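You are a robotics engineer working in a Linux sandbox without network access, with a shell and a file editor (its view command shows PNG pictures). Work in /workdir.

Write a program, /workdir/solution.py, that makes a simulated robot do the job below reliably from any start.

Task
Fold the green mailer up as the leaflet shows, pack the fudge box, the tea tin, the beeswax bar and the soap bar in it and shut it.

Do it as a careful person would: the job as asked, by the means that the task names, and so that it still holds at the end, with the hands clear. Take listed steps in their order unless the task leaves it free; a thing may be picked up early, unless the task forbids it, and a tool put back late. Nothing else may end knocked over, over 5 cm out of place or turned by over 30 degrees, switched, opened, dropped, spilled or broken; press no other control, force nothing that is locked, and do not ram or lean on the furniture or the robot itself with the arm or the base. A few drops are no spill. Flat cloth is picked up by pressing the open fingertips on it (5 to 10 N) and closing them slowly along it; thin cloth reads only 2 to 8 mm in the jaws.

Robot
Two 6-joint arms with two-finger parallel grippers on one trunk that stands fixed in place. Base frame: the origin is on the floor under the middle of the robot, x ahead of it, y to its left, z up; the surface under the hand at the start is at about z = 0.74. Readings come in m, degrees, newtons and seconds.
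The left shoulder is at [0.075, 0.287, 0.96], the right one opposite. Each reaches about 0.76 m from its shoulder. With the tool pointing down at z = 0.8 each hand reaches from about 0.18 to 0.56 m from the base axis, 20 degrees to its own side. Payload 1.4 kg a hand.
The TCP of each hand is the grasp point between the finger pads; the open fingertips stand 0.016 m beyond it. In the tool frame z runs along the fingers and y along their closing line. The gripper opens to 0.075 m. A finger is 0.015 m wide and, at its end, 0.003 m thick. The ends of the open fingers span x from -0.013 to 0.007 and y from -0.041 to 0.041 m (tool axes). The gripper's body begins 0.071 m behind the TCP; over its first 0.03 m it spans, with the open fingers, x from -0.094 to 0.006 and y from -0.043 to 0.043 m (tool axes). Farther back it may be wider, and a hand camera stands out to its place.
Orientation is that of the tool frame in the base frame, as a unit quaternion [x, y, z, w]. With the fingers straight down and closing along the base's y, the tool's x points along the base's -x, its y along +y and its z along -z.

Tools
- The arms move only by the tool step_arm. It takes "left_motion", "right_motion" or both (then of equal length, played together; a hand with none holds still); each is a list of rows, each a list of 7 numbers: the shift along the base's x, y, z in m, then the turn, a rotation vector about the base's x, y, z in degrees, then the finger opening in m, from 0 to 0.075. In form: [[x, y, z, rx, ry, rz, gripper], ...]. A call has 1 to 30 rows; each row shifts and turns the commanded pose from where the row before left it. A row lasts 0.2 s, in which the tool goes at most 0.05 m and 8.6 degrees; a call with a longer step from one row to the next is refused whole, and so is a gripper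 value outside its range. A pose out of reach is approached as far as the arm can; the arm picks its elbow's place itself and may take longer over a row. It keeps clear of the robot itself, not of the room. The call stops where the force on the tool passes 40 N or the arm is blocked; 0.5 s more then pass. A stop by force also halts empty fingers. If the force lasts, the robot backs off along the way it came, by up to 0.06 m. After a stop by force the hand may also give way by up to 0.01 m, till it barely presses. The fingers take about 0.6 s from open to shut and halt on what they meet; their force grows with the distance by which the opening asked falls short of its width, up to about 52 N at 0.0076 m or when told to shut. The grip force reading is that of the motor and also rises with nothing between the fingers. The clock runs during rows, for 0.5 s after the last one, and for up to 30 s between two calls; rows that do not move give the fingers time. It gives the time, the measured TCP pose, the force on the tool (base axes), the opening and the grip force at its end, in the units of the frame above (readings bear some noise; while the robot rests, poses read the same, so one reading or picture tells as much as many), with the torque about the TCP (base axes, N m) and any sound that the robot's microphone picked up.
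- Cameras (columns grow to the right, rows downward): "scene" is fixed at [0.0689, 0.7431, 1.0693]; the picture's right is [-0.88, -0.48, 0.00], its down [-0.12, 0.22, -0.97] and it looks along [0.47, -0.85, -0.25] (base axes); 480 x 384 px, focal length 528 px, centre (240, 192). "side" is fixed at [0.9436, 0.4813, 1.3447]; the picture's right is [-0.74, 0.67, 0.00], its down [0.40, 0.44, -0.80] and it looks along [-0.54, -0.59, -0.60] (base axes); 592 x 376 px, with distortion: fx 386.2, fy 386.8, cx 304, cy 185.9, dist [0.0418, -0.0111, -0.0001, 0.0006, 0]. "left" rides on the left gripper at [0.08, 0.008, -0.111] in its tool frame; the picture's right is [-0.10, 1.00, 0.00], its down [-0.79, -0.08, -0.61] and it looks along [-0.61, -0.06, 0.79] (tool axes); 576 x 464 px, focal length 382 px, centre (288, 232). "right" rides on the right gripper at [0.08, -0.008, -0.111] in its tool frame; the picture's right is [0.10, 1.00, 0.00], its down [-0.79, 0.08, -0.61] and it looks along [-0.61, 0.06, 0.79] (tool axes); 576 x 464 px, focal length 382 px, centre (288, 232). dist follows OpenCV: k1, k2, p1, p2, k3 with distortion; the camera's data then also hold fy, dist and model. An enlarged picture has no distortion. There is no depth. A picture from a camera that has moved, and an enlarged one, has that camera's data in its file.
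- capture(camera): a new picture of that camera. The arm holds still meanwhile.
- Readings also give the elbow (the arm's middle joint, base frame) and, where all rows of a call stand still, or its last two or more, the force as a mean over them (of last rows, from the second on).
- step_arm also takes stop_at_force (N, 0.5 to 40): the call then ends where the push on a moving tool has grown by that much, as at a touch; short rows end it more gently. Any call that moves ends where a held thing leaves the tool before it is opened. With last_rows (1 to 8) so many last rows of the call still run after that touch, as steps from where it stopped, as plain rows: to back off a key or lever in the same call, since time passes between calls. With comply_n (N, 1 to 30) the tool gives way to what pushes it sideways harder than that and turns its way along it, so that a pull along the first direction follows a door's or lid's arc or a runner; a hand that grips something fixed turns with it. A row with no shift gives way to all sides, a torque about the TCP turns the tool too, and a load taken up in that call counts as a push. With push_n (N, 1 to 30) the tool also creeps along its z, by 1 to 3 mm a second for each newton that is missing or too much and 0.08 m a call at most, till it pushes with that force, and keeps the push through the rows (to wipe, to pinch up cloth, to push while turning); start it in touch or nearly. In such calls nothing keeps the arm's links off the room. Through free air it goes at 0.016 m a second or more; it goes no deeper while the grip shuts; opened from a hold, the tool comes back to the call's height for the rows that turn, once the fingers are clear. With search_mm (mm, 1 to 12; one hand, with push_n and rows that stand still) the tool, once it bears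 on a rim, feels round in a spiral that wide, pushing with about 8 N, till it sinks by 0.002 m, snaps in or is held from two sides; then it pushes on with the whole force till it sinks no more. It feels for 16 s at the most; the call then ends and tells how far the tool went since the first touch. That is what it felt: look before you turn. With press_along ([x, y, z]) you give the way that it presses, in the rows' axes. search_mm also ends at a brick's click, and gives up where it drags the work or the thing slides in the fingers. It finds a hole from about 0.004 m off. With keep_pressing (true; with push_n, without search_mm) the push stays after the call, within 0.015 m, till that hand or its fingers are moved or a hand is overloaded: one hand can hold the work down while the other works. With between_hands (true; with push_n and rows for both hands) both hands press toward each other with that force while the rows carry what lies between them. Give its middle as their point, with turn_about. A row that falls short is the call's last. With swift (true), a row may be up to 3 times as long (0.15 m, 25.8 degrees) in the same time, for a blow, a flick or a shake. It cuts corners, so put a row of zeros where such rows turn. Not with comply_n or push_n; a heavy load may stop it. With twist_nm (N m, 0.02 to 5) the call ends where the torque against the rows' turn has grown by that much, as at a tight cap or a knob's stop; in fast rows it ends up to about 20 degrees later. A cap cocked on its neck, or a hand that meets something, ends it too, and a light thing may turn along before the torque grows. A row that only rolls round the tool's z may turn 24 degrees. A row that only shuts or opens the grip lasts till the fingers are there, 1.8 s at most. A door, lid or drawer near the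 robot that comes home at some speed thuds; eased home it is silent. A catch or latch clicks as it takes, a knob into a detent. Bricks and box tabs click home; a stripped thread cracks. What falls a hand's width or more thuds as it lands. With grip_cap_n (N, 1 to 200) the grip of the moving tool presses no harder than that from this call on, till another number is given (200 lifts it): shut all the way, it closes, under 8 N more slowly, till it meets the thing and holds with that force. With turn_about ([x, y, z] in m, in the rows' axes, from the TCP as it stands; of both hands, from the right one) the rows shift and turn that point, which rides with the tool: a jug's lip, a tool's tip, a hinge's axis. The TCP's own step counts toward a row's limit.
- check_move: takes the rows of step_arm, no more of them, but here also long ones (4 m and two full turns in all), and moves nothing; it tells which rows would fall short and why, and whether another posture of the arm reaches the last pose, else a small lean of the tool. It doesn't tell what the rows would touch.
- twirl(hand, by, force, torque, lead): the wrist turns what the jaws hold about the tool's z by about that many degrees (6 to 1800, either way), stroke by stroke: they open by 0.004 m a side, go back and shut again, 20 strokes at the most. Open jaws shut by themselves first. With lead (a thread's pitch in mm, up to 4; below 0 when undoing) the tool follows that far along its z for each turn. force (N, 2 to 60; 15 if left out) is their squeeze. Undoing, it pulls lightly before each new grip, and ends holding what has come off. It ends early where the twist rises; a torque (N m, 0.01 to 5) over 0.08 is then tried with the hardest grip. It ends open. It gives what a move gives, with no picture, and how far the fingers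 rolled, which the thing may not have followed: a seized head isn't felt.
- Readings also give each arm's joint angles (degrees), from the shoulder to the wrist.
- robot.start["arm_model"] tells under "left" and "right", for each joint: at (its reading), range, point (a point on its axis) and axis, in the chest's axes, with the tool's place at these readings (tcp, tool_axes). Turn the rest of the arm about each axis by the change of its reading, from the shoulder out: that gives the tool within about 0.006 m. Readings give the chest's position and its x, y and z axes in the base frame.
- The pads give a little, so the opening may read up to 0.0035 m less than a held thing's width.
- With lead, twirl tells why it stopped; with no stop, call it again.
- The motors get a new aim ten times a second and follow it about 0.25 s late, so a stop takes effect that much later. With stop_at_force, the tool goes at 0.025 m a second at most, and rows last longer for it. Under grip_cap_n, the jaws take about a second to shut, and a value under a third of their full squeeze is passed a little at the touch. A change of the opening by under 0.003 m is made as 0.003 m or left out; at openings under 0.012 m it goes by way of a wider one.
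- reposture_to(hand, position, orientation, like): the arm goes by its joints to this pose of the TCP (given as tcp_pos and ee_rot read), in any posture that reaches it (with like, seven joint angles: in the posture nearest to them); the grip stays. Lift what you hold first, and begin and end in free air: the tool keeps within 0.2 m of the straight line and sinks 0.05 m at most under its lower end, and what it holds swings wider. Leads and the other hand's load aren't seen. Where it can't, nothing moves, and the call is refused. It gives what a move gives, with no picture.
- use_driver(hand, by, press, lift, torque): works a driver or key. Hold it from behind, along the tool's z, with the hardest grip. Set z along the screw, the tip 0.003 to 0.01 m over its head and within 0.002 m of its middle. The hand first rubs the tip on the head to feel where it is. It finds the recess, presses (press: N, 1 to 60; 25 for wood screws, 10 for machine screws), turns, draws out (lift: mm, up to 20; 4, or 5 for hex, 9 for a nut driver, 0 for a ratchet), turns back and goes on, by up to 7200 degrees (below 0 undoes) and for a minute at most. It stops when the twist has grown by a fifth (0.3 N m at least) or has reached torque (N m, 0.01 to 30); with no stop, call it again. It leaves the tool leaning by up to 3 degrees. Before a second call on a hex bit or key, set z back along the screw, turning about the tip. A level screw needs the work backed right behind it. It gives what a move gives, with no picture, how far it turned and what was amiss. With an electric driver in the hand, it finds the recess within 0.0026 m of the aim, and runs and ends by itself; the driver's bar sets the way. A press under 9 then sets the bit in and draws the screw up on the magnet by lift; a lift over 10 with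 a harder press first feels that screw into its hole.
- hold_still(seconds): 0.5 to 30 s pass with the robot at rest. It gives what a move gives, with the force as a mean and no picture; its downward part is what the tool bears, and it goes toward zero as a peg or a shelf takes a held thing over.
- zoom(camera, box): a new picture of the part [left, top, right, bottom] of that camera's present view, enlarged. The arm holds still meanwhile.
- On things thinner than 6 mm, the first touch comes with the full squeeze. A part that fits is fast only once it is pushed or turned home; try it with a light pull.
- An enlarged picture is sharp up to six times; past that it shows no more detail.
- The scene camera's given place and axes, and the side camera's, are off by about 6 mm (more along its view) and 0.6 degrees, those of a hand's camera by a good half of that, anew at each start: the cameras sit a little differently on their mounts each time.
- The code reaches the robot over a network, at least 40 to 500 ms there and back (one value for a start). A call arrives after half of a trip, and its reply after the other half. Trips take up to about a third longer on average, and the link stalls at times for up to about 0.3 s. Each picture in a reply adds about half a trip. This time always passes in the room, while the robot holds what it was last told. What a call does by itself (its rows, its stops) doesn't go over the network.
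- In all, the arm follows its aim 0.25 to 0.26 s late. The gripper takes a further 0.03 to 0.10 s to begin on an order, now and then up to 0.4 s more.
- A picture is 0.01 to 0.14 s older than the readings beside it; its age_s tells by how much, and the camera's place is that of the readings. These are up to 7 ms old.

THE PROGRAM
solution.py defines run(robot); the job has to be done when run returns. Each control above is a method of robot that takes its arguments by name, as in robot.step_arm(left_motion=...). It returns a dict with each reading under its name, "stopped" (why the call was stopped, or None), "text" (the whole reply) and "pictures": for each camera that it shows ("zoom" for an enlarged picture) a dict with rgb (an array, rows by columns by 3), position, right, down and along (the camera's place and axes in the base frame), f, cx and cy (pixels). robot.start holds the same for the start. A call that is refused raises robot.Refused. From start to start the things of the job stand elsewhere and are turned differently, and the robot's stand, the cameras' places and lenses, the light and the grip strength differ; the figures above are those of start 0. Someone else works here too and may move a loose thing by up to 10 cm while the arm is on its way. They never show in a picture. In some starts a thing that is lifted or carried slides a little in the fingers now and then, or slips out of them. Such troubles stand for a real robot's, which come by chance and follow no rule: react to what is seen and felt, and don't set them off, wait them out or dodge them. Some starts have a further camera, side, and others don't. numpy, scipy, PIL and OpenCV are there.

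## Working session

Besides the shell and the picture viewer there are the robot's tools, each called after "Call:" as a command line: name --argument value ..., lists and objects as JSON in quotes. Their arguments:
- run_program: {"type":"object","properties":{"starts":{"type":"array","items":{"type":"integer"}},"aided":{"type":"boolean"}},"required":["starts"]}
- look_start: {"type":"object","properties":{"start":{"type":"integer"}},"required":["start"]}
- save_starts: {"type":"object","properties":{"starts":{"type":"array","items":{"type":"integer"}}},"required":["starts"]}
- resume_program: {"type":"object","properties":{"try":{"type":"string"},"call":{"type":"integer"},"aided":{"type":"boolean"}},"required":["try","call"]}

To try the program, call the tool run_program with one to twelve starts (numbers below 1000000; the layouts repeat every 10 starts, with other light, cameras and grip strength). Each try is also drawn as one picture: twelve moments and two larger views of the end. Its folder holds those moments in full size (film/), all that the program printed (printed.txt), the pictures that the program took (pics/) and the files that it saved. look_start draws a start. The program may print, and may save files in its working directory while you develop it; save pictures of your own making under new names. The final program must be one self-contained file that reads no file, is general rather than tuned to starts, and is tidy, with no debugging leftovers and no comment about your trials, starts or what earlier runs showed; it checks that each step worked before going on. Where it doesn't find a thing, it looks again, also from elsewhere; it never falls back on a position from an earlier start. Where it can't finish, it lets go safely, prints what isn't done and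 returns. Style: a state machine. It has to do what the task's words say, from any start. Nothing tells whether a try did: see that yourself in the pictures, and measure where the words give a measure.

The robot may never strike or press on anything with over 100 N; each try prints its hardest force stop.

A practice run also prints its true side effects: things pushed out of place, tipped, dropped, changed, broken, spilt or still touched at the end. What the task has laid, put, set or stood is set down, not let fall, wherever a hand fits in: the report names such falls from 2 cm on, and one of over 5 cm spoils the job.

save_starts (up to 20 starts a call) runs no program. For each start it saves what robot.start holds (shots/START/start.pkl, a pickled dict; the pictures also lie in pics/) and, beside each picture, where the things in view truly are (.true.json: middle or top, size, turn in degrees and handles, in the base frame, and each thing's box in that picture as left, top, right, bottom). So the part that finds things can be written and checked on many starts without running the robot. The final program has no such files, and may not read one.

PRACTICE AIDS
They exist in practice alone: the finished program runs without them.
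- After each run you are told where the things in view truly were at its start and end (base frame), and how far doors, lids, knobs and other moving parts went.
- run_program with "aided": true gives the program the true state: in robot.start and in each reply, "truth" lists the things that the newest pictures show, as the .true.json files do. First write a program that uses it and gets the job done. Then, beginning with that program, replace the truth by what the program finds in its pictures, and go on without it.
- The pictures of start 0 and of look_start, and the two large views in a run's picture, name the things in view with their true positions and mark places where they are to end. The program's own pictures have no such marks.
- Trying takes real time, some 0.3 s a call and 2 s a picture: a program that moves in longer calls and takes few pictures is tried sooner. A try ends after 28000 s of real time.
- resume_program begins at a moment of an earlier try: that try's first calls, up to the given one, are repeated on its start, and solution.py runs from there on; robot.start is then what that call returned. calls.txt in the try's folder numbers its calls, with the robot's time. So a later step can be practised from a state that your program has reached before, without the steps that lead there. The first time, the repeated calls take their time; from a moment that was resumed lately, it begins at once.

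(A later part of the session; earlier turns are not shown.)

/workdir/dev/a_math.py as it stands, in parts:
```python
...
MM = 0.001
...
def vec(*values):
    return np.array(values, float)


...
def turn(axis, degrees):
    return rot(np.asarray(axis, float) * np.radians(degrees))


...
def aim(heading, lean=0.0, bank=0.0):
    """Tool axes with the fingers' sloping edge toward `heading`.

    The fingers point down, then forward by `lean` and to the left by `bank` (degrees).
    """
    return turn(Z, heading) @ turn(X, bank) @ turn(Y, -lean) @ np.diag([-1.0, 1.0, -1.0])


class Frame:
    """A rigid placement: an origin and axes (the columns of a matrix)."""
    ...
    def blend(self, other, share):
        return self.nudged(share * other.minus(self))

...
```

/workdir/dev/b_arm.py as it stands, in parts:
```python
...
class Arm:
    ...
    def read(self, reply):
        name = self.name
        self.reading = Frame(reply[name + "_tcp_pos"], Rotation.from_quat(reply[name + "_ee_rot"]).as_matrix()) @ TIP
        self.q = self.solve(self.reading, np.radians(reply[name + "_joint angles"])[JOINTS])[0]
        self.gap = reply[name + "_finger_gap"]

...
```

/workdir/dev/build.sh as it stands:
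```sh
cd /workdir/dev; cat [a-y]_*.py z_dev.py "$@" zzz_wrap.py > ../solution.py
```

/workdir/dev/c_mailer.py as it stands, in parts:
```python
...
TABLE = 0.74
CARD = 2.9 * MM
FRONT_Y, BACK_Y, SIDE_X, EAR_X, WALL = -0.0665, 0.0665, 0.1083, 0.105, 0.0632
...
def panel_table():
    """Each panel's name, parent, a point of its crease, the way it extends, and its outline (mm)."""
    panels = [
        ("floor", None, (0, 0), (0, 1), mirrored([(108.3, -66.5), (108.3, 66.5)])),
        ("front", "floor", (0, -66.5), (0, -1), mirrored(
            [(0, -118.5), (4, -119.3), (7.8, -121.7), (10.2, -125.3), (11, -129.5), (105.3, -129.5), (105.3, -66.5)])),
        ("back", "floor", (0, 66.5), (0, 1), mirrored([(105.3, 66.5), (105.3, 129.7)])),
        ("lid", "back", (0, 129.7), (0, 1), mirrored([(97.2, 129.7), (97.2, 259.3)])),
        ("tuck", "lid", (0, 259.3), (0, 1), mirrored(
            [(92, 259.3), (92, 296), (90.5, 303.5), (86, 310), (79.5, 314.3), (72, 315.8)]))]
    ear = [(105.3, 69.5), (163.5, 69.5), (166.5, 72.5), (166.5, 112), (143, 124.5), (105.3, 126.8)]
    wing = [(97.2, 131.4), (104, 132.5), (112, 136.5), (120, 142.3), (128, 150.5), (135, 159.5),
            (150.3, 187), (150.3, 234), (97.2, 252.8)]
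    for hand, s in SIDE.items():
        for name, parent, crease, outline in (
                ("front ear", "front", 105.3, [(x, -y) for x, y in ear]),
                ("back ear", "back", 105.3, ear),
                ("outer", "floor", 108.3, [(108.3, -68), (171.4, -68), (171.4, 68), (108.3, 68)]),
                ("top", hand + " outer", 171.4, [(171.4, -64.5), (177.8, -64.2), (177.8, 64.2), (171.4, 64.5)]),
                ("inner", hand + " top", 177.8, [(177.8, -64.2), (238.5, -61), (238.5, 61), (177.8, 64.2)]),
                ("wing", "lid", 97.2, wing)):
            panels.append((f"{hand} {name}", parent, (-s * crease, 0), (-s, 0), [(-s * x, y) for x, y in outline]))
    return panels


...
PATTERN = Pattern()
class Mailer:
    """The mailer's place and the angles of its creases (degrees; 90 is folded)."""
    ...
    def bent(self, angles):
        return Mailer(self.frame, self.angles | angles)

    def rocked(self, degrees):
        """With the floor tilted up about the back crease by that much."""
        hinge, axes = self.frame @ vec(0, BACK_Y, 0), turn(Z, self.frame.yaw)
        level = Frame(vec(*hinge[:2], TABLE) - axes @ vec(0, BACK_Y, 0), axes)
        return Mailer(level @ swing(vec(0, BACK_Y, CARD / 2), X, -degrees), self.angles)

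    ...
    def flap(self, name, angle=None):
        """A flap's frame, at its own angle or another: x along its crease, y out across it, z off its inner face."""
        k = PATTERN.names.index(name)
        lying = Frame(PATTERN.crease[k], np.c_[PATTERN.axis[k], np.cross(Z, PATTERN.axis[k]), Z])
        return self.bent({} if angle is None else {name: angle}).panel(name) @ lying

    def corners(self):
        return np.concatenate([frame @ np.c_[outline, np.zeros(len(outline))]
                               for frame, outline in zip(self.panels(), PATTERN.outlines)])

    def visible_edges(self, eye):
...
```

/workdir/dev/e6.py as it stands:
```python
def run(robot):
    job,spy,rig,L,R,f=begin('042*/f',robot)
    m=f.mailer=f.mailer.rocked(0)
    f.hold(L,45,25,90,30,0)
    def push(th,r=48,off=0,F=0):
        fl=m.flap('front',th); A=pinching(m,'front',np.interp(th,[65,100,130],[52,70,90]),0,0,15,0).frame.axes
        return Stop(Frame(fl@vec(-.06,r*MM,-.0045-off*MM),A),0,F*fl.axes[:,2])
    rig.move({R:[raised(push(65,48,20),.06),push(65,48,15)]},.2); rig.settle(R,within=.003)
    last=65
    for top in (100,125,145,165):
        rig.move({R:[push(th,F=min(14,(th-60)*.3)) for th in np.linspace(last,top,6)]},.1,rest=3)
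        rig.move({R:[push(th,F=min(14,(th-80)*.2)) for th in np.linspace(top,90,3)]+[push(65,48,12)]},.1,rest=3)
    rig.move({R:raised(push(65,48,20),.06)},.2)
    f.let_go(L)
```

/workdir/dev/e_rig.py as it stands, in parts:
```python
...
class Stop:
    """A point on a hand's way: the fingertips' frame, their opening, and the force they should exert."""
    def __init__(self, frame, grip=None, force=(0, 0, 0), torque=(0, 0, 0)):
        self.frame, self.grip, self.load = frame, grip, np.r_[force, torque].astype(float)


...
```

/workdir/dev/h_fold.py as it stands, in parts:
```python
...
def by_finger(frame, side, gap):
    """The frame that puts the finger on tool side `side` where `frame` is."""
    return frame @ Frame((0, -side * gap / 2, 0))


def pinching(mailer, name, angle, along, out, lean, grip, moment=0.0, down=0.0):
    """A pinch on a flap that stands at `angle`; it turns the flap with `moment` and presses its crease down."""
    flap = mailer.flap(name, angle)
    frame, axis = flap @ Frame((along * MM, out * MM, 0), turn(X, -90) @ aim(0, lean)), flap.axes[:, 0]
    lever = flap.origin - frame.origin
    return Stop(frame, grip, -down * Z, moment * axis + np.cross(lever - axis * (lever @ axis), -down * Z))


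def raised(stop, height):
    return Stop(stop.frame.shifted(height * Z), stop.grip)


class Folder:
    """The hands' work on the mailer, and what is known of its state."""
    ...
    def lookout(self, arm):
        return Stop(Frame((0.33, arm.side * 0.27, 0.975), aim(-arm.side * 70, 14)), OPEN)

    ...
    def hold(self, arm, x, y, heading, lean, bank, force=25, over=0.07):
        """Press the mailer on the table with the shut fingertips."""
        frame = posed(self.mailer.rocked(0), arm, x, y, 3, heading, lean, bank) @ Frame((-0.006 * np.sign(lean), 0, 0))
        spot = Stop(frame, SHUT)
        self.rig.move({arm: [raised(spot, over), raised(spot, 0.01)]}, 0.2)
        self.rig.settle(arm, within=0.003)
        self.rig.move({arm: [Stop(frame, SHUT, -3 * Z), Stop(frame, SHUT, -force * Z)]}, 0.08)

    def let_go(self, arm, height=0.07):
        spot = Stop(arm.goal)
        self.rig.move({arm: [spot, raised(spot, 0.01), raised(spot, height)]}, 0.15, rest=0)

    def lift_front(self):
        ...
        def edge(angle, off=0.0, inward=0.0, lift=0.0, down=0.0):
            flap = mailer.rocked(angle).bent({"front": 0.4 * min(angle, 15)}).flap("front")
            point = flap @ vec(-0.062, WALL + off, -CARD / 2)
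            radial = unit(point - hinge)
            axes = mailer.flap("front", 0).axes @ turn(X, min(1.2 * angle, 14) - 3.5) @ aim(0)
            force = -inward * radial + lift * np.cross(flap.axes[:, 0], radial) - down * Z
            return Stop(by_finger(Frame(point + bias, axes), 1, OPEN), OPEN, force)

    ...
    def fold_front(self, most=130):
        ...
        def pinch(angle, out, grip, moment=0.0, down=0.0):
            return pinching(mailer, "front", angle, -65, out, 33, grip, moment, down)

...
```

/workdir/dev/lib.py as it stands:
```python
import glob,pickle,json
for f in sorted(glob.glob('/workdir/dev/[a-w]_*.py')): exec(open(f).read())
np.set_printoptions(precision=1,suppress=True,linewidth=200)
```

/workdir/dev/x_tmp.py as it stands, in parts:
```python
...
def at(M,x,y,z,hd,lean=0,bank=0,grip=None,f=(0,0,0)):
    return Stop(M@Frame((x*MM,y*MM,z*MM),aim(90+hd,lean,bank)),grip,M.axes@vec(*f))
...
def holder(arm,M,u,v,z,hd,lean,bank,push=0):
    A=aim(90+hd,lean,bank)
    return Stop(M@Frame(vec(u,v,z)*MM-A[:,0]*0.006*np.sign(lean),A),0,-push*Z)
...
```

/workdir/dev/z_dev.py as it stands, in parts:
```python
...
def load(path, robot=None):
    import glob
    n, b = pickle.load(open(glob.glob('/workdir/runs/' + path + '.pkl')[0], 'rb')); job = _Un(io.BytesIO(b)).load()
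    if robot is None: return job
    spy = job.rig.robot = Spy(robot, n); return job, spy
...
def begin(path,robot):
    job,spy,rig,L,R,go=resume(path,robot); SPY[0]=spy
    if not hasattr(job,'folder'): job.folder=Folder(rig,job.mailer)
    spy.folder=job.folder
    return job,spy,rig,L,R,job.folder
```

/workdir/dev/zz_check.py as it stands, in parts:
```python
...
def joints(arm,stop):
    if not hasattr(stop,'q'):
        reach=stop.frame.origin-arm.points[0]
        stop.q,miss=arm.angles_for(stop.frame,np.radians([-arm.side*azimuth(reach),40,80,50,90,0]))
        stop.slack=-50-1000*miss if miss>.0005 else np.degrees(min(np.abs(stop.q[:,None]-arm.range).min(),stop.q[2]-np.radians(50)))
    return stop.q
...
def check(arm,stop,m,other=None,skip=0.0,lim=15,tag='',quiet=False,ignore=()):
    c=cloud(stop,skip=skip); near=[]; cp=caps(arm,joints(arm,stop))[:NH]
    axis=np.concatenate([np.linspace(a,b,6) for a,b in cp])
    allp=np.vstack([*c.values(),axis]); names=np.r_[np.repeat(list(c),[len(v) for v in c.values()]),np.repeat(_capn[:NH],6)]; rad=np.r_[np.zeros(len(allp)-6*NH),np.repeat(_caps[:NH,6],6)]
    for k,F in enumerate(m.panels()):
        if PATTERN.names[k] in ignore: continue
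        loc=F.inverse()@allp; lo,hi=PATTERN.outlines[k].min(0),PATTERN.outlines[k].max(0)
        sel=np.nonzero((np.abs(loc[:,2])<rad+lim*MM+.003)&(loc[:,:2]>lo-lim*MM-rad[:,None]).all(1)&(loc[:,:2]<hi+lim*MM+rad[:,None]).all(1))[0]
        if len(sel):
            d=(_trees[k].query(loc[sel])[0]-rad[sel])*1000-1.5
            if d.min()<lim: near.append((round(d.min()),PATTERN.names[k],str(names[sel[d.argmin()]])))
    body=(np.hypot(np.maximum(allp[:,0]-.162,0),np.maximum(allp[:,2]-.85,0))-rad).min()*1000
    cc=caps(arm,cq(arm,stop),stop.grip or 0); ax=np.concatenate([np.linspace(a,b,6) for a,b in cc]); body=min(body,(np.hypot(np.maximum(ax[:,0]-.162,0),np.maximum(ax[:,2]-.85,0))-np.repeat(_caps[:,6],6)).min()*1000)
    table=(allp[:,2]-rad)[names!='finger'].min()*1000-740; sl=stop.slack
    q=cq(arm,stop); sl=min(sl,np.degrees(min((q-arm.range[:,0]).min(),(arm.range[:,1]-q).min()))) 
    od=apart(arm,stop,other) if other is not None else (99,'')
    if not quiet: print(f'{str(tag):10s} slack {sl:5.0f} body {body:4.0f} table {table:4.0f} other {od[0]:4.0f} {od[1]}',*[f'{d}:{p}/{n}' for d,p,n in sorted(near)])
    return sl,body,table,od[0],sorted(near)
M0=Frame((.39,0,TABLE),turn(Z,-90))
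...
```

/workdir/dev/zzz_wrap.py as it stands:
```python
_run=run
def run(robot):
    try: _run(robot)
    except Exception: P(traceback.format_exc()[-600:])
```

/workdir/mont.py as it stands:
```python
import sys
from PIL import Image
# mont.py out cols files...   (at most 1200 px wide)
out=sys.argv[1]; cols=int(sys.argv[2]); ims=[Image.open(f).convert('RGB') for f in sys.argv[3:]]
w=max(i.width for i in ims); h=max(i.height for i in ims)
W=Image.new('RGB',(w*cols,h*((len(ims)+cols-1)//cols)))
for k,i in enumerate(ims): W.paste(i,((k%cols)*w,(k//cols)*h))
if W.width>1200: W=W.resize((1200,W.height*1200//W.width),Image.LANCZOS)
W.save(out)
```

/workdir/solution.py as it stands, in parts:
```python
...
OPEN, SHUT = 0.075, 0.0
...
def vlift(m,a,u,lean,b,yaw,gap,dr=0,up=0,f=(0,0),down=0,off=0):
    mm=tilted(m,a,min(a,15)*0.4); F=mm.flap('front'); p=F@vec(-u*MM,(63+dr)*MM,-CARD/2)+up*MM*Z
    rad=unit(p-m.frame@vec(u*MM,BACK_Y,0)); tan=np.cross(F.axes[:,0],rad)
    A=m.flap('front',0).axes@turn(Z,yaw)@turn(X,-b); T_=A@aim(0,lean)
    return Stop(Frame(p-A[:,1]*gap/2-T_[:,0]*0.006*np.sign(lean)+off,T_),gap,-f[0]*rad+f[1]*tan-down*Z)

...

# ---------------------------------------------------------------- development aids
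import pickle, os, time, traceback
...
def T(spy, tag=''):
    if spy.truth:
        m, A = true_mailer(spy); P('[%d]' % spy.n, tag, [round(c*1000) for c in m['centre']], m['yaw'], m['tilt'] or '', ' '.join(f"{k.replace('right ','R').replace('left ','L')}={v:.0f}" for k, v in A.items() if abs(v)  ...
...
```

```bash
/workdir/log | cut -c1-220
```

```text
/workdir/runs/043_start0
[131] l at [-42.3  27.6  15.8] miss [-2.4  2.7 -0.1] r1 g0.0 [385, -38, 752] -89.0 9 back=10 front=65
   [134] stops so far: 1, the hardest at 40 N | stopped in row 3 (left hand): the force on the tool passed its limit at 40 N (the readings are from after the stop); the commanded pose is now the measured one
^^^^^^^^^^^^^^^^^^^^^^^^^^^^^^^^^^^^^^^^^^^^^^^^^^^^^
  File "solution.py", line 1180, in _logged
    _move(rig, ways, *a, **k); spy=rig.robot
    ~~~~~^^^^^^^^^^^^^^^^^^^^
  File "solution.py", line 674, in move
    self.send(rows, **options)
    ~~~~~~~~~^^^^^^^^^^^^^^^^^
  File "solution.py", line 644, in send
    raise Trouble(f"the arm stopped short: {reply['stopped'] or 'out of reach'}")
<run_path>.Trouble: the arm stopped short: stopped in row 3 (left hand): the force on the tool passed its limit at 40 N (the readings are from after the stop); the commanded pose is now the measured one
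```

```bash
cd /workdir/dev; tail -3 /workdir/runs/043_start0/calls.txt | cut -c1-600; sed -i 's/f.hold(L,45,25,90,30,0)/f.hold(L,45,25,90,30,0,19)/' e6.py; sed -i 's/P(traceback.format_exc()\[-600:\])/P(" < ".join(l.strip()[19:] for l in traceback.format_exc().split("\\n") if l.strip().startswith("File"))[-300:]); P(traceback.format_exc().split("\\n")[-2][:200])/' zzz_wrap.py; sh build.sh e6.py
```

```text
132 270.7 s step_arm
133 272.0 s step_arm
134 273.3 s step_arm
```

Call:
resume_program --try "042_start0" --call 130 --aided true

```text
start 0: the program ran to its end; ended at 277 s after 5 calls; force stops 0; side effects: gift mailer is still touched; picture: runs/044_start0/film.png
truly, at the start (base frame, m): green mailer middle [0.453, 0.0, 0.741], turned -147.0 degrees; fudge box middle [0.4, 0.282, 0.749], turned -10.0 degrees; green mailer inside top [0.455, -0.003, 0.743], turned -147.0 degrees; tea tin middle [0.587, 0.245, 0.749], turned 179.0 degrees; beeswax bar middle [0.386, -0.454, 0.748], turned -100.0 degrees; soap bar middle [0.293, -0.324, 0.749], turned 179.0 degrees; green mailer right back ear middle [0.393, -0.154, 0.741], turned to 0.0 degrees (shut 90.0, open 0.0); green mailer right lid wing middle [0.459, -0.23, 0.741], turned to 0.0 degrees (shut 90.0, open 0.0); green mailer right inner wall middle [0.278, -0.114, 0.741], turned to 0.0 degrees (shut 90.0, open 0.0); green mailer right wall top middle [0.306, -0.095, 0.741], turned to 0.0 degrees (shut 90.0, open 0.0); green mailer right front ear middle [0.287, 0.007, 0.741], turned to -0.0 degrees (shut 90.0, open 0.0); green mailer right outer wall middle [0.335, -0.076, 0.741], turned to 0.0 degrees (shut 90.0, open 0.0); green mailer front wall middle [0.399,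 0.082, 0.741], turned to 0.0 degrees (shut 90.0, open 0.0); green mailer back wall middle [0.506, -0.082, 0.741], turned to -0.0 degrees (shut 90.0, open 0.0); green mailer lid middle [0.559, -0.162, 0.741], turned to 0.0 degrees (shut 90.0, open 0.0); green mailer tuck flap middle [0.61, -0.24, 0.741], turned to -0.0 degrees (shut 90.0, open 0.0)
truly, at the end (base frame, m): green mailer middle [0.383, -0.038, 0.741], turned -89.0 degrees; fudge box middle [0.4, 0.282, 0.749], turned -10.0 degrees; green mailer inside top [0.387, -0.038, 0.743], turned -89.0 degrees; tea tin middle [0.587, 0.245, 0.749], turned 179.0 degrees; beeswax bar middle [0.386, -0.454, 0.748], turned -100.0 degrees; soap bar middle [0.289, -0.339, 0.749], turned 159.0 degrees; green mailer back wall middle [0.481, -0.036, 0.747], turned to 10.5 degrees (shut 90.0, open 0.0); green mailer front wall middle [0.303, -0.039, 0.77], turned to 64.9 degrees (shut 90.0, open 0.0); green mailer left outer wall middle [0.38, 0.102, 0.742], turned to 0.3 degrees (shut 90.0, open 0.0); green mailer right front ear middle [0.307, -0.174, 0.769], turned to 0.2 degrees (shut 90.0, open 0.0); green mailer left back ear middle [0.477, 0.099, 0.747], turned to 0.0 degrees (shut 90.0, open 0.0); green mailer left wall top middle [0.38, 0.137, 0.742], turned to -0.3 degrees (shut 90.0, open 0.0); green mailer left front ear middle [0.301, 0.095, 0.769], turned to 0.1 degrees (shut 90.0, open 0.0); green mailer right outer wall middle [0.386, -0.178, 0.742], turned to 0.4 degrees (shut 90.0, open 0.0); green mailer left inner wall middle [0.379, 0.171, 0.742], turned to -0.2 degrees (shut 90.0, open 0.0); green mailer lid middle [0.576, -0.034, 0.764], turned to -0.7 degrees (shut 90.0, open 0.0)
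truly, parts that move: green mailer right back ear turns from 90 (shut) to 0 (open) degrees: 0 at the start, 0 to 1.3 on the way, 1.3 at the end; green mailer right lid wing turns from 90 (shut) to 0 (open) degrees: 0 at the start, 0 to 0 on the way, 0 at the end; green mailer right inner wall turns from 90 (shut) to 0 (open) degrees: 0 at the start, 0 to 0.2 on the way, 0.2 at the end; green mailer right wall top turns from 90 (shut) to 0 (open) degrees: 0 at the start, 0 to 0.4 on the way, 0.4 at the end; green mailer right front ear turns from 90 (shut) to 0 (open) degrees: -0 at the start, -0 to 0.2 on the way, 0.2 at the end; green mailer right outer wall turns from 90 (shut) to 0 (open) degrees: 0 at the start, 0 to 0.7 on the way, 0.4 at the end; green mailer front wall turns from 90 (shut) to 0 (open) degrees: 0 at the start, 0 to 65.3 on the way, 64.9 at the end; green mailer back wall turns from 90 (shut) to 0 (open) degrees: -0 at the start, -0 to 10.5 on the way, 10.5 at the end
```

```bash
/workdir/log | cut -c1-220
```

```text
/workdir/runs/044_start0
[131] l at [-42.2  27.6  15.9] miss [-2.3  2.7 -0. ] r1 g0.0 [385, -38, 752] -89.0 9 back=10 front=65
[134] l at [-41.2  26.3   7.6] miss [-1.3  1.9  1.7] r0 g0.0 P [  0.8   0.2 -20. ] [383, -38, 741] -89.0  back=10 front=65
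   [135] right hand out of reach, approached as far as the arm can: row 8 (row 8: the arm would meet the robot's body; short by 0.015 m and 0.0 degrees)
 line 1214, in run <  line 1205, in run <  line 1180, in _logged <  line 674, in move <  line 644, in send
<run_path>.Trouble: the arm stopped short: out of reach
```

```bash
cd /workdir/dev; cat > zz_dry.py <<'E'
exec(open('/workdir/dev/zz_check.py').read())
import sys
class Dry:
    """Offline stand-in for Rig: prints the margins of each move."""
    def __init__(s):
        s.arms={'left':L,'right':R}; s.left,s.right=L,R; s.at={a:Folder.lookout(None,a) for a in (L,R)}; s.sounds=[]; s.cards=True
        for a in (L,R): s.put(a,s.at[a])
    def other(s,a): return R if a is L else L
    def put(s,a,st):
        st=Stop(st.frame,a.grip if st.grip is None else st.grip,*st.load.reshape(2,3)); s.at[a]=st; q=joints(a,st); a.q=a.wanted=a.command=q; a.grip=a.gap=st.grip; return st
    def move(s,ways,speed=0,rest=0,**k):
        ways={a:w if isinstance(w,list) else [w] for a,w in ways.items()}; fr=sys._getframe(1)
        for a,w in ways.items():
            rows=[]
            for i,st in enumerate(w):
                last=s.at[a]; m=getattr(st,'mailer',None) or s.folder.mailer
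                mid=Stop(last.frame.blend(st.frame,.5),last.grip if st.grip is None else st.grip,*((last.load+st.load)/2).reshape(2,3))
                r0=check(a,mid,m,s.at[s.other(a)],quiet=True,lim=0)
                r=check(a,s.put(a,st),m,s.at[s.other(a)],quiet=True,skip=.012,lim=10); rows.append((*np.minimum(r[:4],r0[:4]),r[4]))
            print(f'{fr.f_code.co_name}:{fr.f_lineno} {a.name[0]}',*[f'{n} {min(r[j] for r in rows):.0f}@{np.argmin([r[j] for r in rows])}' for j,n in enumerate(('slack','body','table','other')) if min(r[j] for r in rows)<(15,25,20,40)[j]],
                  *([f'[{i}]'+','.join(f'{d}:{p}/{n}' for d,p,n in r[4][:3]) for i,r in enumerate(rows) if r[4]] if s.cards else []))
    def settle(s,*a,**k): pass
    def grip(s,a,g,**k): a.grip=g
def dry(m):
    rig=Dry(); f=Folder(rig,m); rig.folder=f; f.observe=lambda *a,**k:1.0; return rig,f
E
cat > /tmp/c2.py <<'E'
exec(open('/workdir/dev/zz_dry.py').read())
rig,f=dry(Mailer(Frame((.385,-.034,TABLE),turn(Z,-89)),{'front':65,'back':10})); m=f.mailer; rig.cards=False
f.hold(L,45,25,90,30,0,19)
def push(th,r=52,off=0,F=0):
    fl=m.flap('front',th); A=pinching(m,'front',np.interp(th,[65,100,130],[62,75,90]),0,0,25,0).frame.axes
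    return Stop(Frame(fl@vec(-.06,r*MM,-.0045-off*MM),A),0,F*fl.axes[:,2])
rig.move({R:[raised(push(65,52,12),.06),push(65,52,10)]},.2)
rig.move({R:[push(th,F=min(14,(th-60)*.3)) for th in np.linspace(65,165,6)]},.1,rest=3)
E
python3 /tmp/c2.py
```

```text
hold:52 l
hold:54 l
<module>:7 r body 9@1
<module>:8 r body 18@0 other 0@5
```

```bash
cd /workdir/dev; python3 - <<'E'
s=open('e6.py').read()
s=s.replace("r=48","r=52").replace("[52,70,90]),0,0,15,0","[62,75,90]),0,0,30,0").replace("push(65,48,20)","push(65,52,12)").replace("push(65,48,15)","push(65,52,10)").replace("push(65,48,12)","push(65,52,10)").replace("f.hold(L,45,25,90,30,0,19)","f.hold(L,60,25,90,35,0,19)")
open('e6.py','w').write(s)
E
sh build.sh e6.py
```

```text
(no output)
```

Call:
resume_program --try "042_start0" --call 130 --aided true

```text
start 0: the program ran to its end; ended at 275 s after 4 calls; force stops 1, the hardest at 81 N; side effects: gift mailer is still touched; picture: runs/045_start0/film.png
truly, at the start (base frame, m): green mailer middle [0.453, 0.0, 0.741], turned -147.0 degrees; fudge box middle [0.4, 0.282, 0.749], turned -10.0 degrees; green mailer inside top [0.455, -0.003, 0.743], turned -147.0 degrees; tea tin middle [0.587, 0.245, 0.749], turned 179.0 degrees; beeswax bar middle [0.386, -0.454, 0.748], turned -100.0 degrees; soap bar middle [0.293, -0.324, 0.749], turned 179.0 degrees; green mailer right back ear middle [0.393, -0.154, 0.741], turned to 0.0 degrees (shut 90.0, open 0.0); green mailer right lid wing middle [0.459, -0.23, 0.741], turned to 0.0 degrees (shut 90.0, open 0.0); green mailer right inner wall middle [0.278, -0.114, 0.741], turned to 0.0 degrees (shut 90.0, open 0.0); green mailer right wall top middle [0.306, -0.095, 0.741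], turned to 0.0 degrees (shut 90.0, open 0.0); green mailer right front ear middle [0.287, 0.007, 0.741], turned to -0.0 degrees (shut 90.0, open 0.0); green mailer right outer wall middle [0.335, -0.076, 0.741], turned to 0.0 degrees (shut 90.0, open 0.0); green mailer front wall middle [0.399, 0.082, 0.741], turned to 0.0 degrees (shut 90.0, open 0.0); green mailer back wall middle [0.506, -0.082, 0.741], turned to -0.0 degrees (shut 90.0, open 0.0); green mailer lid middle [0.559, -0.162, 0.741], turned to 0.0 degrees (shut 90.0, open 0.0); green mailer tuck flap middle [0.61, -0.24, 0.741], turned to -0.0 degrees (shut 90.0, open 0.0)
truly, at the end (base frame, m): green mailer middle [0.384, -0.038, 0.742], turned -89.0 degrees; fudge box middle [0.4, 0.282, 0.749], turned -10.0 degrees; green mailer inside top [0.388, -0.038, 0.743], turned -89.0 degrees; tea tin middle [0.587, 0.245, 0.749], turned 179.0 degrees; beeswax bar middle [0.386, -0.454, 0.748], turned -100.0 degrees; soap bar middle [0.289, -0.339, 0.749], turned 159.0 degrees; green mailer left outer wall middle [0.381, 0.102, 0.742], turned to 0.3 degrees (shut 90.0, open 0.0); green mailer right front ear middle [0.308, -0.174, 0.769], turned to 0.2 degrees (shut 90.0, open 0.0); green mailer front wall middle [0.304, -0.04, 0.77], turned to 65.1 degrees (shut 90.0, open 0.0); green mailer back wall middle [0.481, -0.036, 0.747], turned to 10.6 degrees (shut 90.0, open 0.0); green mailer left back ear middle [0.477, 0.099, 0.747], turned to 0.0 degrees (shut 90.0, open 0.0); green mailer left wall top middle [0.38, 0.137, 0.742], turned to -0.3 degrees (shut 90.0, open 0.0); green mailer left front ear middle [0.302, 0.095, 0.769], turned to 0.1 degrees (shut 90.0, open 0.0); green mailer right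 outer wall middle [0.387, -0.178, 0.742], turned to 0.6 degrees (shut 90.0, open 0.0); green mailer left inner wall middle [0.379, 0.171, 0.742], turned to -0.2 degrees (shut 90.0, open 0.0); green mailer right wall top middle [0.388, -0.213, 0.742], turned to 0.3 degrees (shut 90.0, open 0.0)
truly, parts that move: green mailer right back ear turns from 90 (shut) to 0 (open) degrees: 0 at the start, 0 to 1.3 on the way, 1.3 at the end; green mailer right lid wing turns from 90 (shut) to 0 (open) degrees: 0 at the start, 0 to 0 on the way, 0 at the end; green mailer right inner wall turns from 90 (shut) to 0 (open) degrees: 0 at the start, 0 to 0.2 on the way, 0.2 at the end; green mailer right wall top turns from 90 (shut) to 0 (open) degrees: 0 at the start, 0 to 0.4 on the way, 0.3 at the end; green mailer right front ear turns from 90 (shut) to 0 (open) degrees: -0 at the start, -0 to 0.2 on the way, 0.2 at the end; green mailer right outer wall turns from 90 (shut) to 0 (open) degrees: 0 at the start, 0 to 0.7 on the way, 0.6 at the end; green mailer front wall turns from 90 (shut) to 0 (open) degrees: 0 at the start, 0 to 65.3 on the way, 65.1 at the end; green mailer back wall turns from 90 (shut) to 0 (open) degrees: -0 at the start, -0 to 10.7 on the way, 10.6 at the end
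```

```bash
/workdir/log | cut -c1-220
```

```text
/workdir/runs/045_start0
[131] l at [-58.3  26.9  17.1] miss [-3.1  1.9  0.8] r0 g0.0 [385, -38, 752] -89.0 9 back=10 front=65
[133] l at [-58.5  23.4   7.4] miss [-3.2 -1.   1.2] r1 g0.0 P [  1.3   0.4 -20.3] [383, -38, 741] -89.0  back=11 front=65
   [134] stops so far: 1, the hardest at 81 N | stopped in row 9 (right hand): the force on the tool passed its limit at 81 N (the readings are from after the stop); the commanded pose is now the measured one
 line 1214, in run <  line 1205, in run <  line 1180, in _logged <  line 674, in move <  line 644, in send
<run_path>.Trouble: the arm stopped short: stopped in row 9 (right hand): the force on the tool passed its limit at 81 N (the readings are from after the stop); the commanded pose is now the measured 
```

```bash
cd /workdir/runs/045_start0; ls film | head -20; python3 /workdir/mont.py /tmp/a.png 2 film/$(ls film | tail -2 | head -1) film/$(ls film | tail -1)
```

```text
00_265s.png
01_265s.png
02_265s.png
03_265s.png
04_265s.png
05_265s.png
06_275s.png
07_275s.png
08_275s.png
09_275s.png
10_275s.png
11_275s.png
```

View /tmp/a.png

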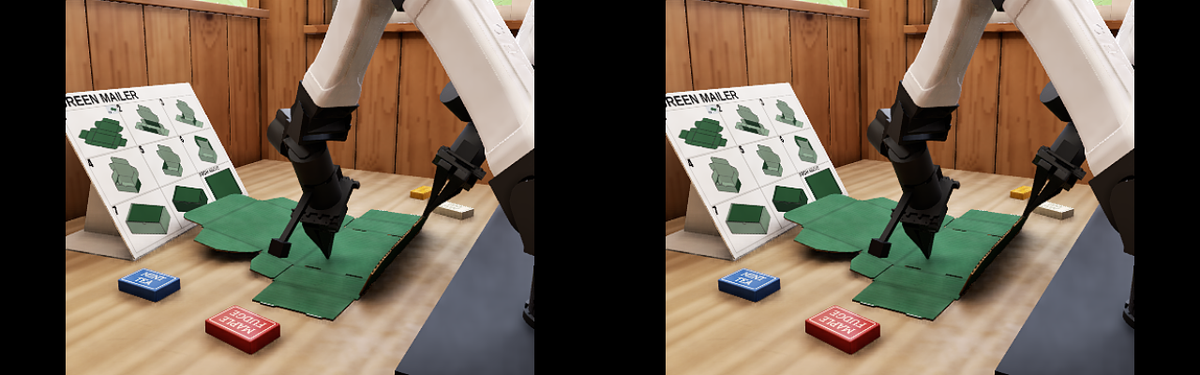

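```bash
cd /workdir/dev; python3 - <<'E'
s=open('e6.py').read()
s=s.replace("rig.move({R:[raised(push(65,52,12),.06),push(65,52,10)]},.2); rig.settle(R,within=.003)","rig.move({R:[raised(push(65,80,10),.06),push(65,80,10)]},.2); rig.settle(R,within=.003); rig.move({R:push(65,52,9)},.06)")
s=s.replace("rig.move({R:raised(push(65,52,12),.06)},.2)","rig.move({R:[push(65,80,10),raised(push(65,80,10),.06)]},.1)")
open('e6.py','w').write(s)
E
sh build.sh e6.py
```

```text
(no output)
```

Call:
resume_program --try "042_start0" --call 130 --aided true

```text
start 0: the program ran to its end; ended at 306 s after 15 calls; force stops 0; side effects: none; picture: runs/046_start0/film.png
truly, at the start (base frame, m): green mailer middle [0.453, 0.0, 0.741], turned -147.0 degrees; fudge box middle [0.4, 0.282, 0.749], turned -10.0 degrees; green mailer inside top [0.455, -0.003, 0.743], turned -147.0 degrees; tea tin middle [0.587, 0.245, 0.749], turned 179.0 degrees; beeswax bar middle [0.386, -0.454, 0.748], turned -100.0 degrees; soap bar middle [0.293, -0.324, 0.749], turned 179.0 degrees; green mailer right back ear middle [0.393, -0.154, 0.741], turned to 0.0 degrees (shut 90.0, open 0.0); green mailer right lid wing middle [0.459, -0.23, 0.741], turned to 0.0 degrees (shut 90.0, open 0.0); green mailer right inner wall middle [0.278, -0.114, 0.741], turned to 0.0 degrees (shut 90.0, open 0.0); green mailer right wall top middle [0.306, -0.095, 0.741], turned to 0.0 degrees (shut 90.0, open 0.0); green mailer right front ear middle [0.287, 0.007, 0.741], turned to -0.0 degrees (shut 90.0, open 0.0); green mailer right outer wall middle [0.335, -0.076, 0.741], turned to 0.0 degrees (shut 90.0, open 0.0); green mailer front wall middle [0.399, 0.082, 0.741],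 turned to 0.0 degrees (shut 90.0, open 0.0); green mailer back wall middle [0.506, -0.082, 0.741], turned to -0.0 degrees (shut 90.0, open 0.0); green mailer lid middle [0.559, -0.162, 0.741], turned to 0.0 degrees (shut 90.0, open 0.0); green mailer tuck flap middle [0.61, -0.24, 0.741], turned to -0.0 degrees (shut 90.0, open 0.0)
truly, at the end (base frame, m): green mailer middle [0.385, -0.038, 0.753], turned -89.0 degrees; fudge box middle [0.4, 0.282, 0.749], turned -10.0 degrees; green mailer inside top [0.389, -0.038, 0.754], turned -89.0 degrees; tea tin middle [0.587, 0.245, 0.749], turned 179.0 degrees; beeswax bar middle [0.386, -0.454, 0.748], turned -100.0 degrees; soap bar middle [0.289, -0.339, 0.749], turned 159.0 degrees; green mailer left outer wall middle [0.382, 0.102, 0.754], turned to 0.3 degrees (shut 90.0, open 0.0); green mailer front wall middle [0.304, -0.04, 0.793], turned to 50.8 degrees (shut 90.0, open 0.0); green mailer right front ear middle [0.308, -0.175, 0.792], turned to 0.2 degrees (shut 90.0, open 0.0); green mailer back wall middle [0.482, -0.036, 0.742], turned to 10.6 degrees (shut 90.0, open 0.0); green mailer left back ear middle [0.477, 0.099, 0.742], turned to 0.0 degrees (shut 90.0, open 0.0); green mailer left front ear middle [0.302, 0.095, 0.792], turned to 0.1 degrees (shut 90.0, open 0.0); green mailer left wall top middle [0.381, 0.137, 0.754], turned to -0.3 degrees (shut 90.0, open 0.0); green mailer left inner wall middle [0.38, 0.171, 0.754], turned to -0.2 degrees (shut 90.0, open 0.0); green mailer right outer wall middle [0.389, -0.178, 0.754], turned to 0.5 degrees (shut 90.0, open 0.0); green mailer left lid wing middle [0.577, 0.087, 0.742], turned to 0.1 degrees (shut 90.0, open 0.0)
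truly, parts that move: green mailer right back ear turns from 90 (shut) to 0 (open) degrees: 0 at the start, 0 to 1.3 on the way, 1.2 at the end; green mailer right lid wing turns from 90 (shut) to 0 (open) degrees: 0 at the start, 0 to 0 on the way, 0 at the end; green mailer right inner wall turns from 90 (shut) to 0 (open) degrees: 0 at the start, 0 to 0.2 on the way, 0.2 at the end; green mailer right wall top turns from 90 (shut) to 0 (open) degrees: 0 at the start, 0 to 0.4 on the way, 0.4 at the end; green mailer right front ear turns from 90 (shut) to 0 (open) degrees: -0 at the start, -0 to 0.2 on the way, 0.2 at the end; green mailer right outer wall turns from 90 (shut) to 0 (open) degrees: 0 at the start, 0 to 0.7 on the way, 0.5 at the end; green mailer front wall turns from 90 (shut) to 0 (open) degrees: 0 at the start, 0 to 65.3 on the way, 50.8 at the end; green mailer back wall turns from 90 (shut) to 0 (open) degrees: -0 at the start, -0 to 10.7 on the way, 10.6 at the end
```

```bash
/workdir/log | cut -c1-220
```

```text
/workdir/runs/046_start0
[131] l at [-58.3  26.9  17.1] miss [-3.1  1.9  0.8] r0 g0.0 [385, -38, 752] -89.0 9 back=10 front=65
[133] l at [-58.5  23.4   7.4] miss [-3.2 -1.   1.2] r1 g0.0 P [  1.3   0.4 -20.3] [383, -38, 741] -89.0  back=11 front=65
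[134] r at [  59.8 -112.1   69.1] miss [-0.3  1.4  1.4] r0 g0.0 [383, -38, 741] -89.0  front=65 back=11
[135] r at [  60.7 -102.3   40.9] miss [ 0.6 -1.5 -1.9] r1 g0.0 [383, -38, 741] -89.0  front=65 back=11
[136] r at [ 51.6  14.8 100. ] miss [-8.3 76.6 46.5] r18 g0.0 P [-0.4 -2.3 -0.6] [383, -38, 741] -89.0  back=11 front=65
[137] r at [ 57.8 -95.8  48.4] miss [-2.3  5.9  6.1] r1 g0.0 [383, -38, 741] -89.0  front=54 back=11
[138] r at [63.9 34.4 65.2] miss [ 4.  74.4 18.5] r17 g0.0 P [-0.8 -2.7 -0.7] [383, -38, 741] -89.0  back=11 front=54
[139] r at [  57.7 -100.8   47.1] miss [-2.4  0.9  4.7] r0 g0.0 [383, -38, 741] -89.0  front=51 back=11
[140] r at [73.  14.9 28. ] miss [13.  41.1 -7. ] r10 g0.0 P [-0.5 -2.4  1.3] [383, -38, 741] -89.0  back=11 front=51
[141] r at [  57.3 -100.9   48. ] miss [-2.7  0.8  5.7] r1 g0.0 [383, -38, 741] -89.0  front=51 back=11
[142] r at [78.8 -4.  10. ] miss [18.7 13.4 -9.2] r6 g0.0 P [-2.8 -0.3 -7.1] [383, -38, 741] -89.0  back=11 front=51
[143] r at [ 57.8 -99.   46.4] miss [-2.3  2.7  4.1] r0 g0.0 [383, -38, 741] -89.0  front=51 back=11
[144] r at [  59.8 -112.5  130.9] miss [-0.3  1.   3.2] r1 g0.0 [383, -38, 741] -89.0  back=11 front=51
[145] l at [-55.6  26.4  77.7] miss [-0.3  2.   1.5] r1 g0.0 [385, -38, 753] -89.0 10 front=51 back=11
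```

```bash
cd /workdir/dev; cat > /tmp/c2.py <<'E'
exec(open('/workdir/dev/zz_dry.py').read())
m=Mailer(Frame((.385,-.034,TABLE),turn(Z,-89)),{'front':65,'back':10})
print(m.flap('right front ear').axes, m.flap('right front ear').origin)
H=holder(L,m.frame,-60,25,3,-90,35,0,19)
for hd in (0,180):
  for lean in (80,90):
    for th in (0,60,120,165):
        mm=m.bent({'right front ear':th}); fl=mm.flap('right front ear')
        st=Stop(fl@Frame((-.100,.04,0),turn(X,-90)@turn(Y,-lean)@aim(hd)),0)
        check(R,st,mm,H,ignore=('right front ear',),tag=f'{hd} {lean} {th}'); 
    print(st.frame.axes[:,2],st.frame.origin)
E
python3 /tmp/c2.py
```

```text
[[-0.4  0.   0.9]
 [-0.  -1.   0. ]
 [ 0.9  0.   0.4]] [ 0.3 -0.1  0.7]
0 80 0     slack  -547 body  168 table -310 other  159 cam/fing
0 80 60    slack  -392 body  166 table -319 other  211 fing/fing
0 80 120   slack  -449 body  172 table -319 other  180 railend/fing
0 80 165   slack  -518 body  148 table -314 other  118 railend/fing -26:right wing/l4 -15:right back ear/wrist
[-0.5 -0.2  0.9] [ 0.4 -0.1  0.6]
0 90 0     slack  -507 body  141 table -306 other   32 fore/railend -30:back/wrist -15:lid/l4 -13:floor/wrist
0 90 60    slack  -396 body  144 table -314 other  198 fing/fing
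0 90 120   slack  -444 body  165 table -314 other  174 railend/fing
0 90 165   slack  -525 body  146 table -302 other  129 railend/fing -11:right wing/fore -5:right back ear/wrist
[-0.4 -0.   0.9] [ 0.4 -0.1  0.6]
180 80 0   slack  -491 body  144 table -312 other  189 railend/fing
180 80 60  slack  -454 body  171 table -306 other  140 railend/fing -15:right wing/fore -9:right back ear/wrist
180 80 120 slack  -472 body  153 table -306 other   44 fore/railend -34:back/wrist -25:lid/l4 -4:floor/wrist 0:right back ear/wrist 2:right wing/wrist 13:right outer/wrist
180 80 165 slack  -487 body  114 table -310 other  -22 fore/railend -34:floor/wrist -26:back/wrist -4:lid/l4
[-0.5 -0.2  0.9] [ 0.4 -0.1  0.6]
180 90 0   slack  -503 body  146 table -306 other  181 railend/fing
180 90 60  slack  -489 body  171 table -308 other  131 railend/fing -15:right back ear/wrist -13:right wing/fore
180 90 120 slack  -507 body  155 table -308 other   46 fore/railend -33:back/wrist -24:lid/l4 -2:right back ear/wrist -1:floor/wrist -1:right wing/wrist 14:right outer/wrist
180 90 165 slack  -516 body  121 table -307 other  -22 fore/railend -32:floor/wrist -29:back/wrist -15:lid/l4
[-0.4 -0.   0.9] [ 0.4 -0.1  0.6]
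```

```bash
cd /workdir/dev; python3 - <<'E'
s=open('c_mailer.py').read()
s=s.replace('''("front ear", "front", 105.3,''','''("front ear", "front", (105.3, -66.5),''').replace('''("back ear", "back", 105.3,''','''("back ear", "back", (105.3, 66.5),''').replace('''"floor", 108.3,''','''"floor", (108.3, 0),''').replace('''" outer", 171.4,''','''" outer", (171.4, 0),''').replace('''" top", 177.8,''','''" top", (177.8, 0),''').replace('''"lid", 97.2, wing''','''"lid", (97.2, 129.7), wing''').replace("(-s * crease, 0), (-s, 0)","(-s * crease[0], crease[1]), (-s, 0)")
a=s.index('        """A flap\'s frame'); b=s.index("        return self.bent({} if angle")
s=s[:a]+'''        """A flap's frame, at its own angle or another: x along its crease, y out across it, z off its inner face.

        Flaps that mirror each other get frames that do, so some of these are left-handed.
        """
        k = PATTERN.names.index(name)
        out = np.cross(Z, PATTERN.axis[k])
        along = X if out[1] else -Y if "front" in name else Y
        lying = Frame(PATTERN.crease[k], np.c_[along, out, Z])
'''+s[b:]
open('c_mailer.py','w').write(s)
s=open('e_rig.py').read()
s=s.replace('''        self.frame, self.grip, self.load = frame, grip, np.r_[force, torque].astype(float)''','''        self.frame = Frame(frame.origin, frame.axes * [1, np.sign(np.linalg.det(frame.axes)), 1])
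        self.grip, self.load = grip, np.r_[force, torque].astype(float)''')
open('e_rig.py','w').write(s)
s=open('h_fold.py').read()
s=s.replace("flap @ vec(-0.062,","flap @ vec(0.062,").replace("np.cross(flap.axes[:, 0], radial)","np.cross(radial, mailer.frame.axes[:, 0])").replace("@ turn(X, min(1.2 * angle, 14) - 3.5) @ aim(0)","@ turn(X, min(1.2 * angle, 14) - 3.5) @ aim(180)").replace("by_finger(Frame(point + bias, axes), 1, OPEN)","by_finger(Frame(point + bias, axes), -1, OPEN)")
s=s.replace("turn(X, -90) @ aim(0, lean)), flap.axes[:, 0]","turn(X, -90) @ aim(180, lean)), np.cross(*flap.axes.T[1:]) ").replace("[1:]) \n","[1:])\n").replace('"front", angle, -65,','"front", angle, 65,')
open('h_fold.py','w').write(s)
E
cat > /tmp/c3.py <<'E'
exec(open('/workdir/dev/zz_check.py').read())
m=Mailer(M0); mailer=m; angle=20
flap = mailer.rocked(angle).bent({"front": 0.4 * min(angle, 15)}).flap("front")
point = flap @ vec(0.062, WALL, -CARD / 2)
axes = mailer.flap("front", 0).axes @ turn(X, min(1.2 * angle, 14) - 3.5) @ aim(180)
s=Stop(by_finger(Frame(point, axes), -1, OPEN)); print(s.frame.origin*1000,(s.frame.axes*100).round())
s=pinching(m,'front',62,65,30,33,0,.5,10); print(s.frame.origin*1000,(s.frame.axes*100).round(),s.load*100)
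E
python3 /tmp/c3.py; mkdir -p /tmp/old; cat > /tmp/c4.py <<'E'
src=open('/workdir/runs/042_start0/solution.py').read(); exec(src[:src.index('# ---------------------------------------------------------------- development')]); np.set_printoptions(precision=1,suppress=True)
m=Mailer(Frame((.39,0,TABLE),turn(Z,-90)))
s=vlift(m,20,62,0,3.5-14,0,.075); print(s.frame.origin*1000,(s.frame.axes*100).round())
s=pinching(m,'front',62,-65,30,33,0,.5,10); print(s.frame.origin*1000,(s.frame.axes*100).round(),s.load*100)
E
python3 /tmp/c4.py
```

```text
[311.  -62.  806.5] [[   0.  -98.  -18.]
 [-100.   -0.   -0.]
 [  -0.   18.  -98.]]
[309.4 -65.  767.9] [[ 26. -88.  39.]
 [-84.  -0.  54.]
 [-48. -47. -74.]] [   -0.     -0.  -1000.     -0.     64.1     0. ]
[311.1 -62.  806.4] [[   0.  -98.  -18.]
 [-100.   -0.   -0.]
 [   0.   18.  -98.]]
[309.4 -65.  767.9] [[ 26. -88.  39.]
 [-84.  -0.  54.]
 [-48. -47. -74.]] [   -0.     -0.  -1000.     -0.     64.1     0. ]
```

```bash
cd /workdir/dev; cat > /tmp/c2.py <<'E'
exec(open('/workdir/dev/zz_dry.py').read())
m=Mailer(Frame((.385,-.034,TABLE),turn(Z,-89)),{'front':65,'back':10})
H=holder(L,m.frame,-60,25,3,-90,35,0,19)
for hd in (0,180):
  for lean in (75,):
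    for th in (0,60,120,165):
        mm=m.bent({'right front ear':th}); fl=mm.flap('right front ear')
        st=Stop(fl@Frame((.028,.036,0),turn(X,-90)@turn(Y,lean)@aim(hd)),0)
        check(R,st,mm,H,ignore=('right front ear',),tag=f'{hd} {lean} {th}'); 
    print(st.frame.axes[:,2],st.frame.origin)
E
python3 /tmp/c2.py
```

```text
0 75 0     slack    16 body   40 table   69 other   99 railend/railend 11:front/finger
0 75 60    slack   -51 body   47 table   90 other   92 railend/railend 11:front/finger
0 75 120   slack  -221 body   36 table   90 other   79 j5/railend 5:front/finger
0 75 165   slack  -175 body   39 table   76 other   73 rail/railend -1:front/finger
[ 0.4 -0.2 -0.9] [ 0.3 -0.1  0.8]
180 75 0   slack    11 body   57 table   48 other  134 cam/railend
180 75 60  slack    44 body   52 table  100 other  105 rail/railend
180 75 120 slack    54 body   52 table  100 other   -4 railend/railend
180 75 165 slack    57 body   65 table   65 other  -11 railend/railend 0:front/finger
[ 0.4 -0.2 -0.9] [ 0.3 -0.1  0.8]
```

```bash
cd /workdir/dev; cat > e6.py <<'E'
def test(f):
    rig=f.rig; L,R=rig.left,rig.right
    m=f.mailer=f.mailer.rocked(0)
    f.hold(L,90,40,90,40,0,19)
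    def pin(th,r,g,mo=0):
        fl=m.flap('right front ear',th); return Stop(fl@Frame((r*MM,.040,0),turn(X,-90)@turn(Y,82)@aim(180)),g,torque=mo*np.cross(*fl.axes.T[1:]))
    rig.move({R:[raised(pin(0,85,.04),.06),pin(0,85,.04)]},.2); rig.settle(R,within=.003); rig.move({R:pin(0,28,.04)},.08)
    last=0
    for top in (45,70,90,110,130,155):
        rig.move({R:pin(last,28,0)},.1,rest=3)
        rig.move({R:[pin(th,28,0,min(.25,.07+th/600)) for th in np.linspace(last+5,top,5)]},.15,rest=3)
        last=min(top*.58,70)
        rig.move({R:[pin(th,28,0) for th in np.linspace(top,last+5,3)]},.15,rest=0)
        rig.move({R:pin(last,28,.05)},.1,rest=3)
    rig.move({R:pin(last,90,.05)},.1)
    f.let_go(L)
def run(robot):
    job,spy,rig,L,R,f=begin('042*/f',robot); test(f)
E
cat > /tmp/c2.py <<'E'
exec(open('/workdir/dev/zz_dry.py').read()); exec(open('/workdir/dev/e6.py').read())
rig,f=dry(Mailer(Frame((.385,-.034,TABLE),turn(Z,-89)),{'front':65,'back':10})); rig.cards=False; test(f)
E
python3 /tmp/c2.py | grep @; sh build.sh e6.py
```

```text
test:7 r slack 12@1
test:7 r slack 11@0
test:10 r slack 11@0
test:11 r slack 13@0
test:11 r other 35@4
test:13 r other 35@0
test:11 r other 37@3
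test:13 r other 39@1
```

Call:
resume_program --try "042_start0" --call 130 --aided true

```text
start 0: the program ran to its end; ended at 344 s after 33 calls; force stops 0; side effects: none; picture: runs/047_start0/film.png
truly, at the start (base frame, m): green mailer middle [0.453, 0.0, 0.741], turned -147.0 degrees; fudge box middle [0.4, 0.282, 0.749], turned -10.0 degrees; green mailer inside top [0.455, -0.003, 0.743], turned -147.0 degrees; tea tin middle [0.587, 0.245, 0.749], turned 179.0 degrees; beeswax bar middle [0.386, -0.454, 0.748], turned -100.0 degrees; soap bar middle [0.293, -0.324, 0.749], turned 179.0 degrees; green mailer right back ear middle [0.393, -0.154, 0.741], turned to 0.0 degrees (shut 90.0, open 0.0); green mailer right lid wing middle [0.459, -0.23, 0.741], turned to 0.0 degrees (shut 90.0, open 0.0); green mailer right inner wall middle [0.278, -0.114, 0.741], turned to 0.0 degrees (shut 90.0, open 0.0); green mailer right wall top middle [0.306, -0.095, 0.741], turned to 0.0 degrees (shut 90.0, open 0.0); green mailer right front ear middle [0.287, 0.007, 0.741], turned to -0.0 degrees (shut 90.0, open 0.0); green mailer right outer wall middle [0.335, -0.076, 0.741], turned to 0.0 degrees (shut 90.0, open 0.0); green mailer front wall middle [0.399, 0.082, 0.741], turned to 0.0 degrees (shut 90.0, open 0.0); green mailer back wall middle [0.506, -0.082, 0.741], turned to -0.0 degrees (shut 90.0, open 0.0); green mailer lid middle [0.559, -0.162, 0.741], turned to 0.0 degrees (shut 90.0, open 0.0); green mailer tuck flap middle [0.61, -0.24, 0.741], turned to -0.0 degrees (shut 90.0, open 0.0)
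truly, at the end (base frame, m): green mailer middle [0.384, -0.039, 0.752], turned -89.0 degrees; fudge box middle [0.4, 0.282, 0.749], turned -10.0 degrees; green mailer inside top [0.388, -0.039, 0.752], turned -89.0 degrees; tea tin middle [0.587, 0.245, 0.749], turned 179.0 degrees; beeswax bar middle [0.386, -0.454, 0.748], turned -100.0 degrees; soap bar middle [0.289, -0.339, 0.749], turned 159.0 degrees; green mailer right front ear middle [0.34, -0.152, 0.799], turned to 75.6 degrees (shut 90.0, open 0.0); green mailer left outer wall middle [0.382, 0.101, 0.752], turned to 0.3 degrees (shut 90.0, open 0.0); green mailer left back ear middle [0.478, 0.098, 0.743], turned to -0.0 degrees (shut 90.0, open 0.0); green mailer left wall top middle [0.382, 0.136, 0.752], turned to -0.4 degrees (shut 90.0, open 0.0); green mailer right outer wall middle [0.386, -0.179, 0.752], turned to 0.2 degrees (shut 90.0, open 0.0); green mailer left front ear middle [0.308, 0.095, 0.79], turned to 0.1 degrees (shut 90.0, open 0.0); green mailer front wall middle [0.31, -0.04, 0.791], turned to 65.1 degrees (shut 90.0, open 0.0); green mailer right wall top middle [0.387, -0.214, 0.752], turned to 0.4 degrees (shut 90.0, open 0.0); green mailer back wall middle [0.482, -0.037, 0.743], turned to 10.4 degrees (shut 90.0, open 0.0); green mailer left inner wall middle [0.381, 0.17, 0.752], turned to -0.2 degrees (shut 90.0, open 0.0)
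truly, parts that move: green mailer right back ear turns from 90 (shut) to 0 (open) degrees: 0 at the start, 0 to 1.3 on the way, 1.3 at the end; green mailer right lid wing turns from 90 (shut) to 0 (open) degrees: 0 at the start, 0 to 0 on the way, 0 at the end; green mailer right inner wall turns from 90 (shut) to 0 (open) degrees: 0 at the start, 0 to 0.2 on the way, 0.2 at the end; green mailer right wall top turns from 90 (shut) to 0 (open) degrees: 0 at the start, 0 to 0.4 on the way, 0.4 at the end; green mailer right front ear turns from 90 (shut) to 0 (open) degrees: -0 at the start, -0.2 to 156.1 on the way, 75.6 at the end; green mailer right outer wall turns from 90 (shut) to 0 (open) degrees: 0 at the start, 0 to 0.7 on the way, 0.2 at the end; green mailer front wall turns from 90 (shut) to 0 (open) degrees: 0 at the start, 0 to 66.1 on the way, 65.1 at the end; green mailer back wall turns from 90 (shut) to 0 (open) degrees: -0 at the start, -0 to 10.8 on the way, 10.4 at the end
```

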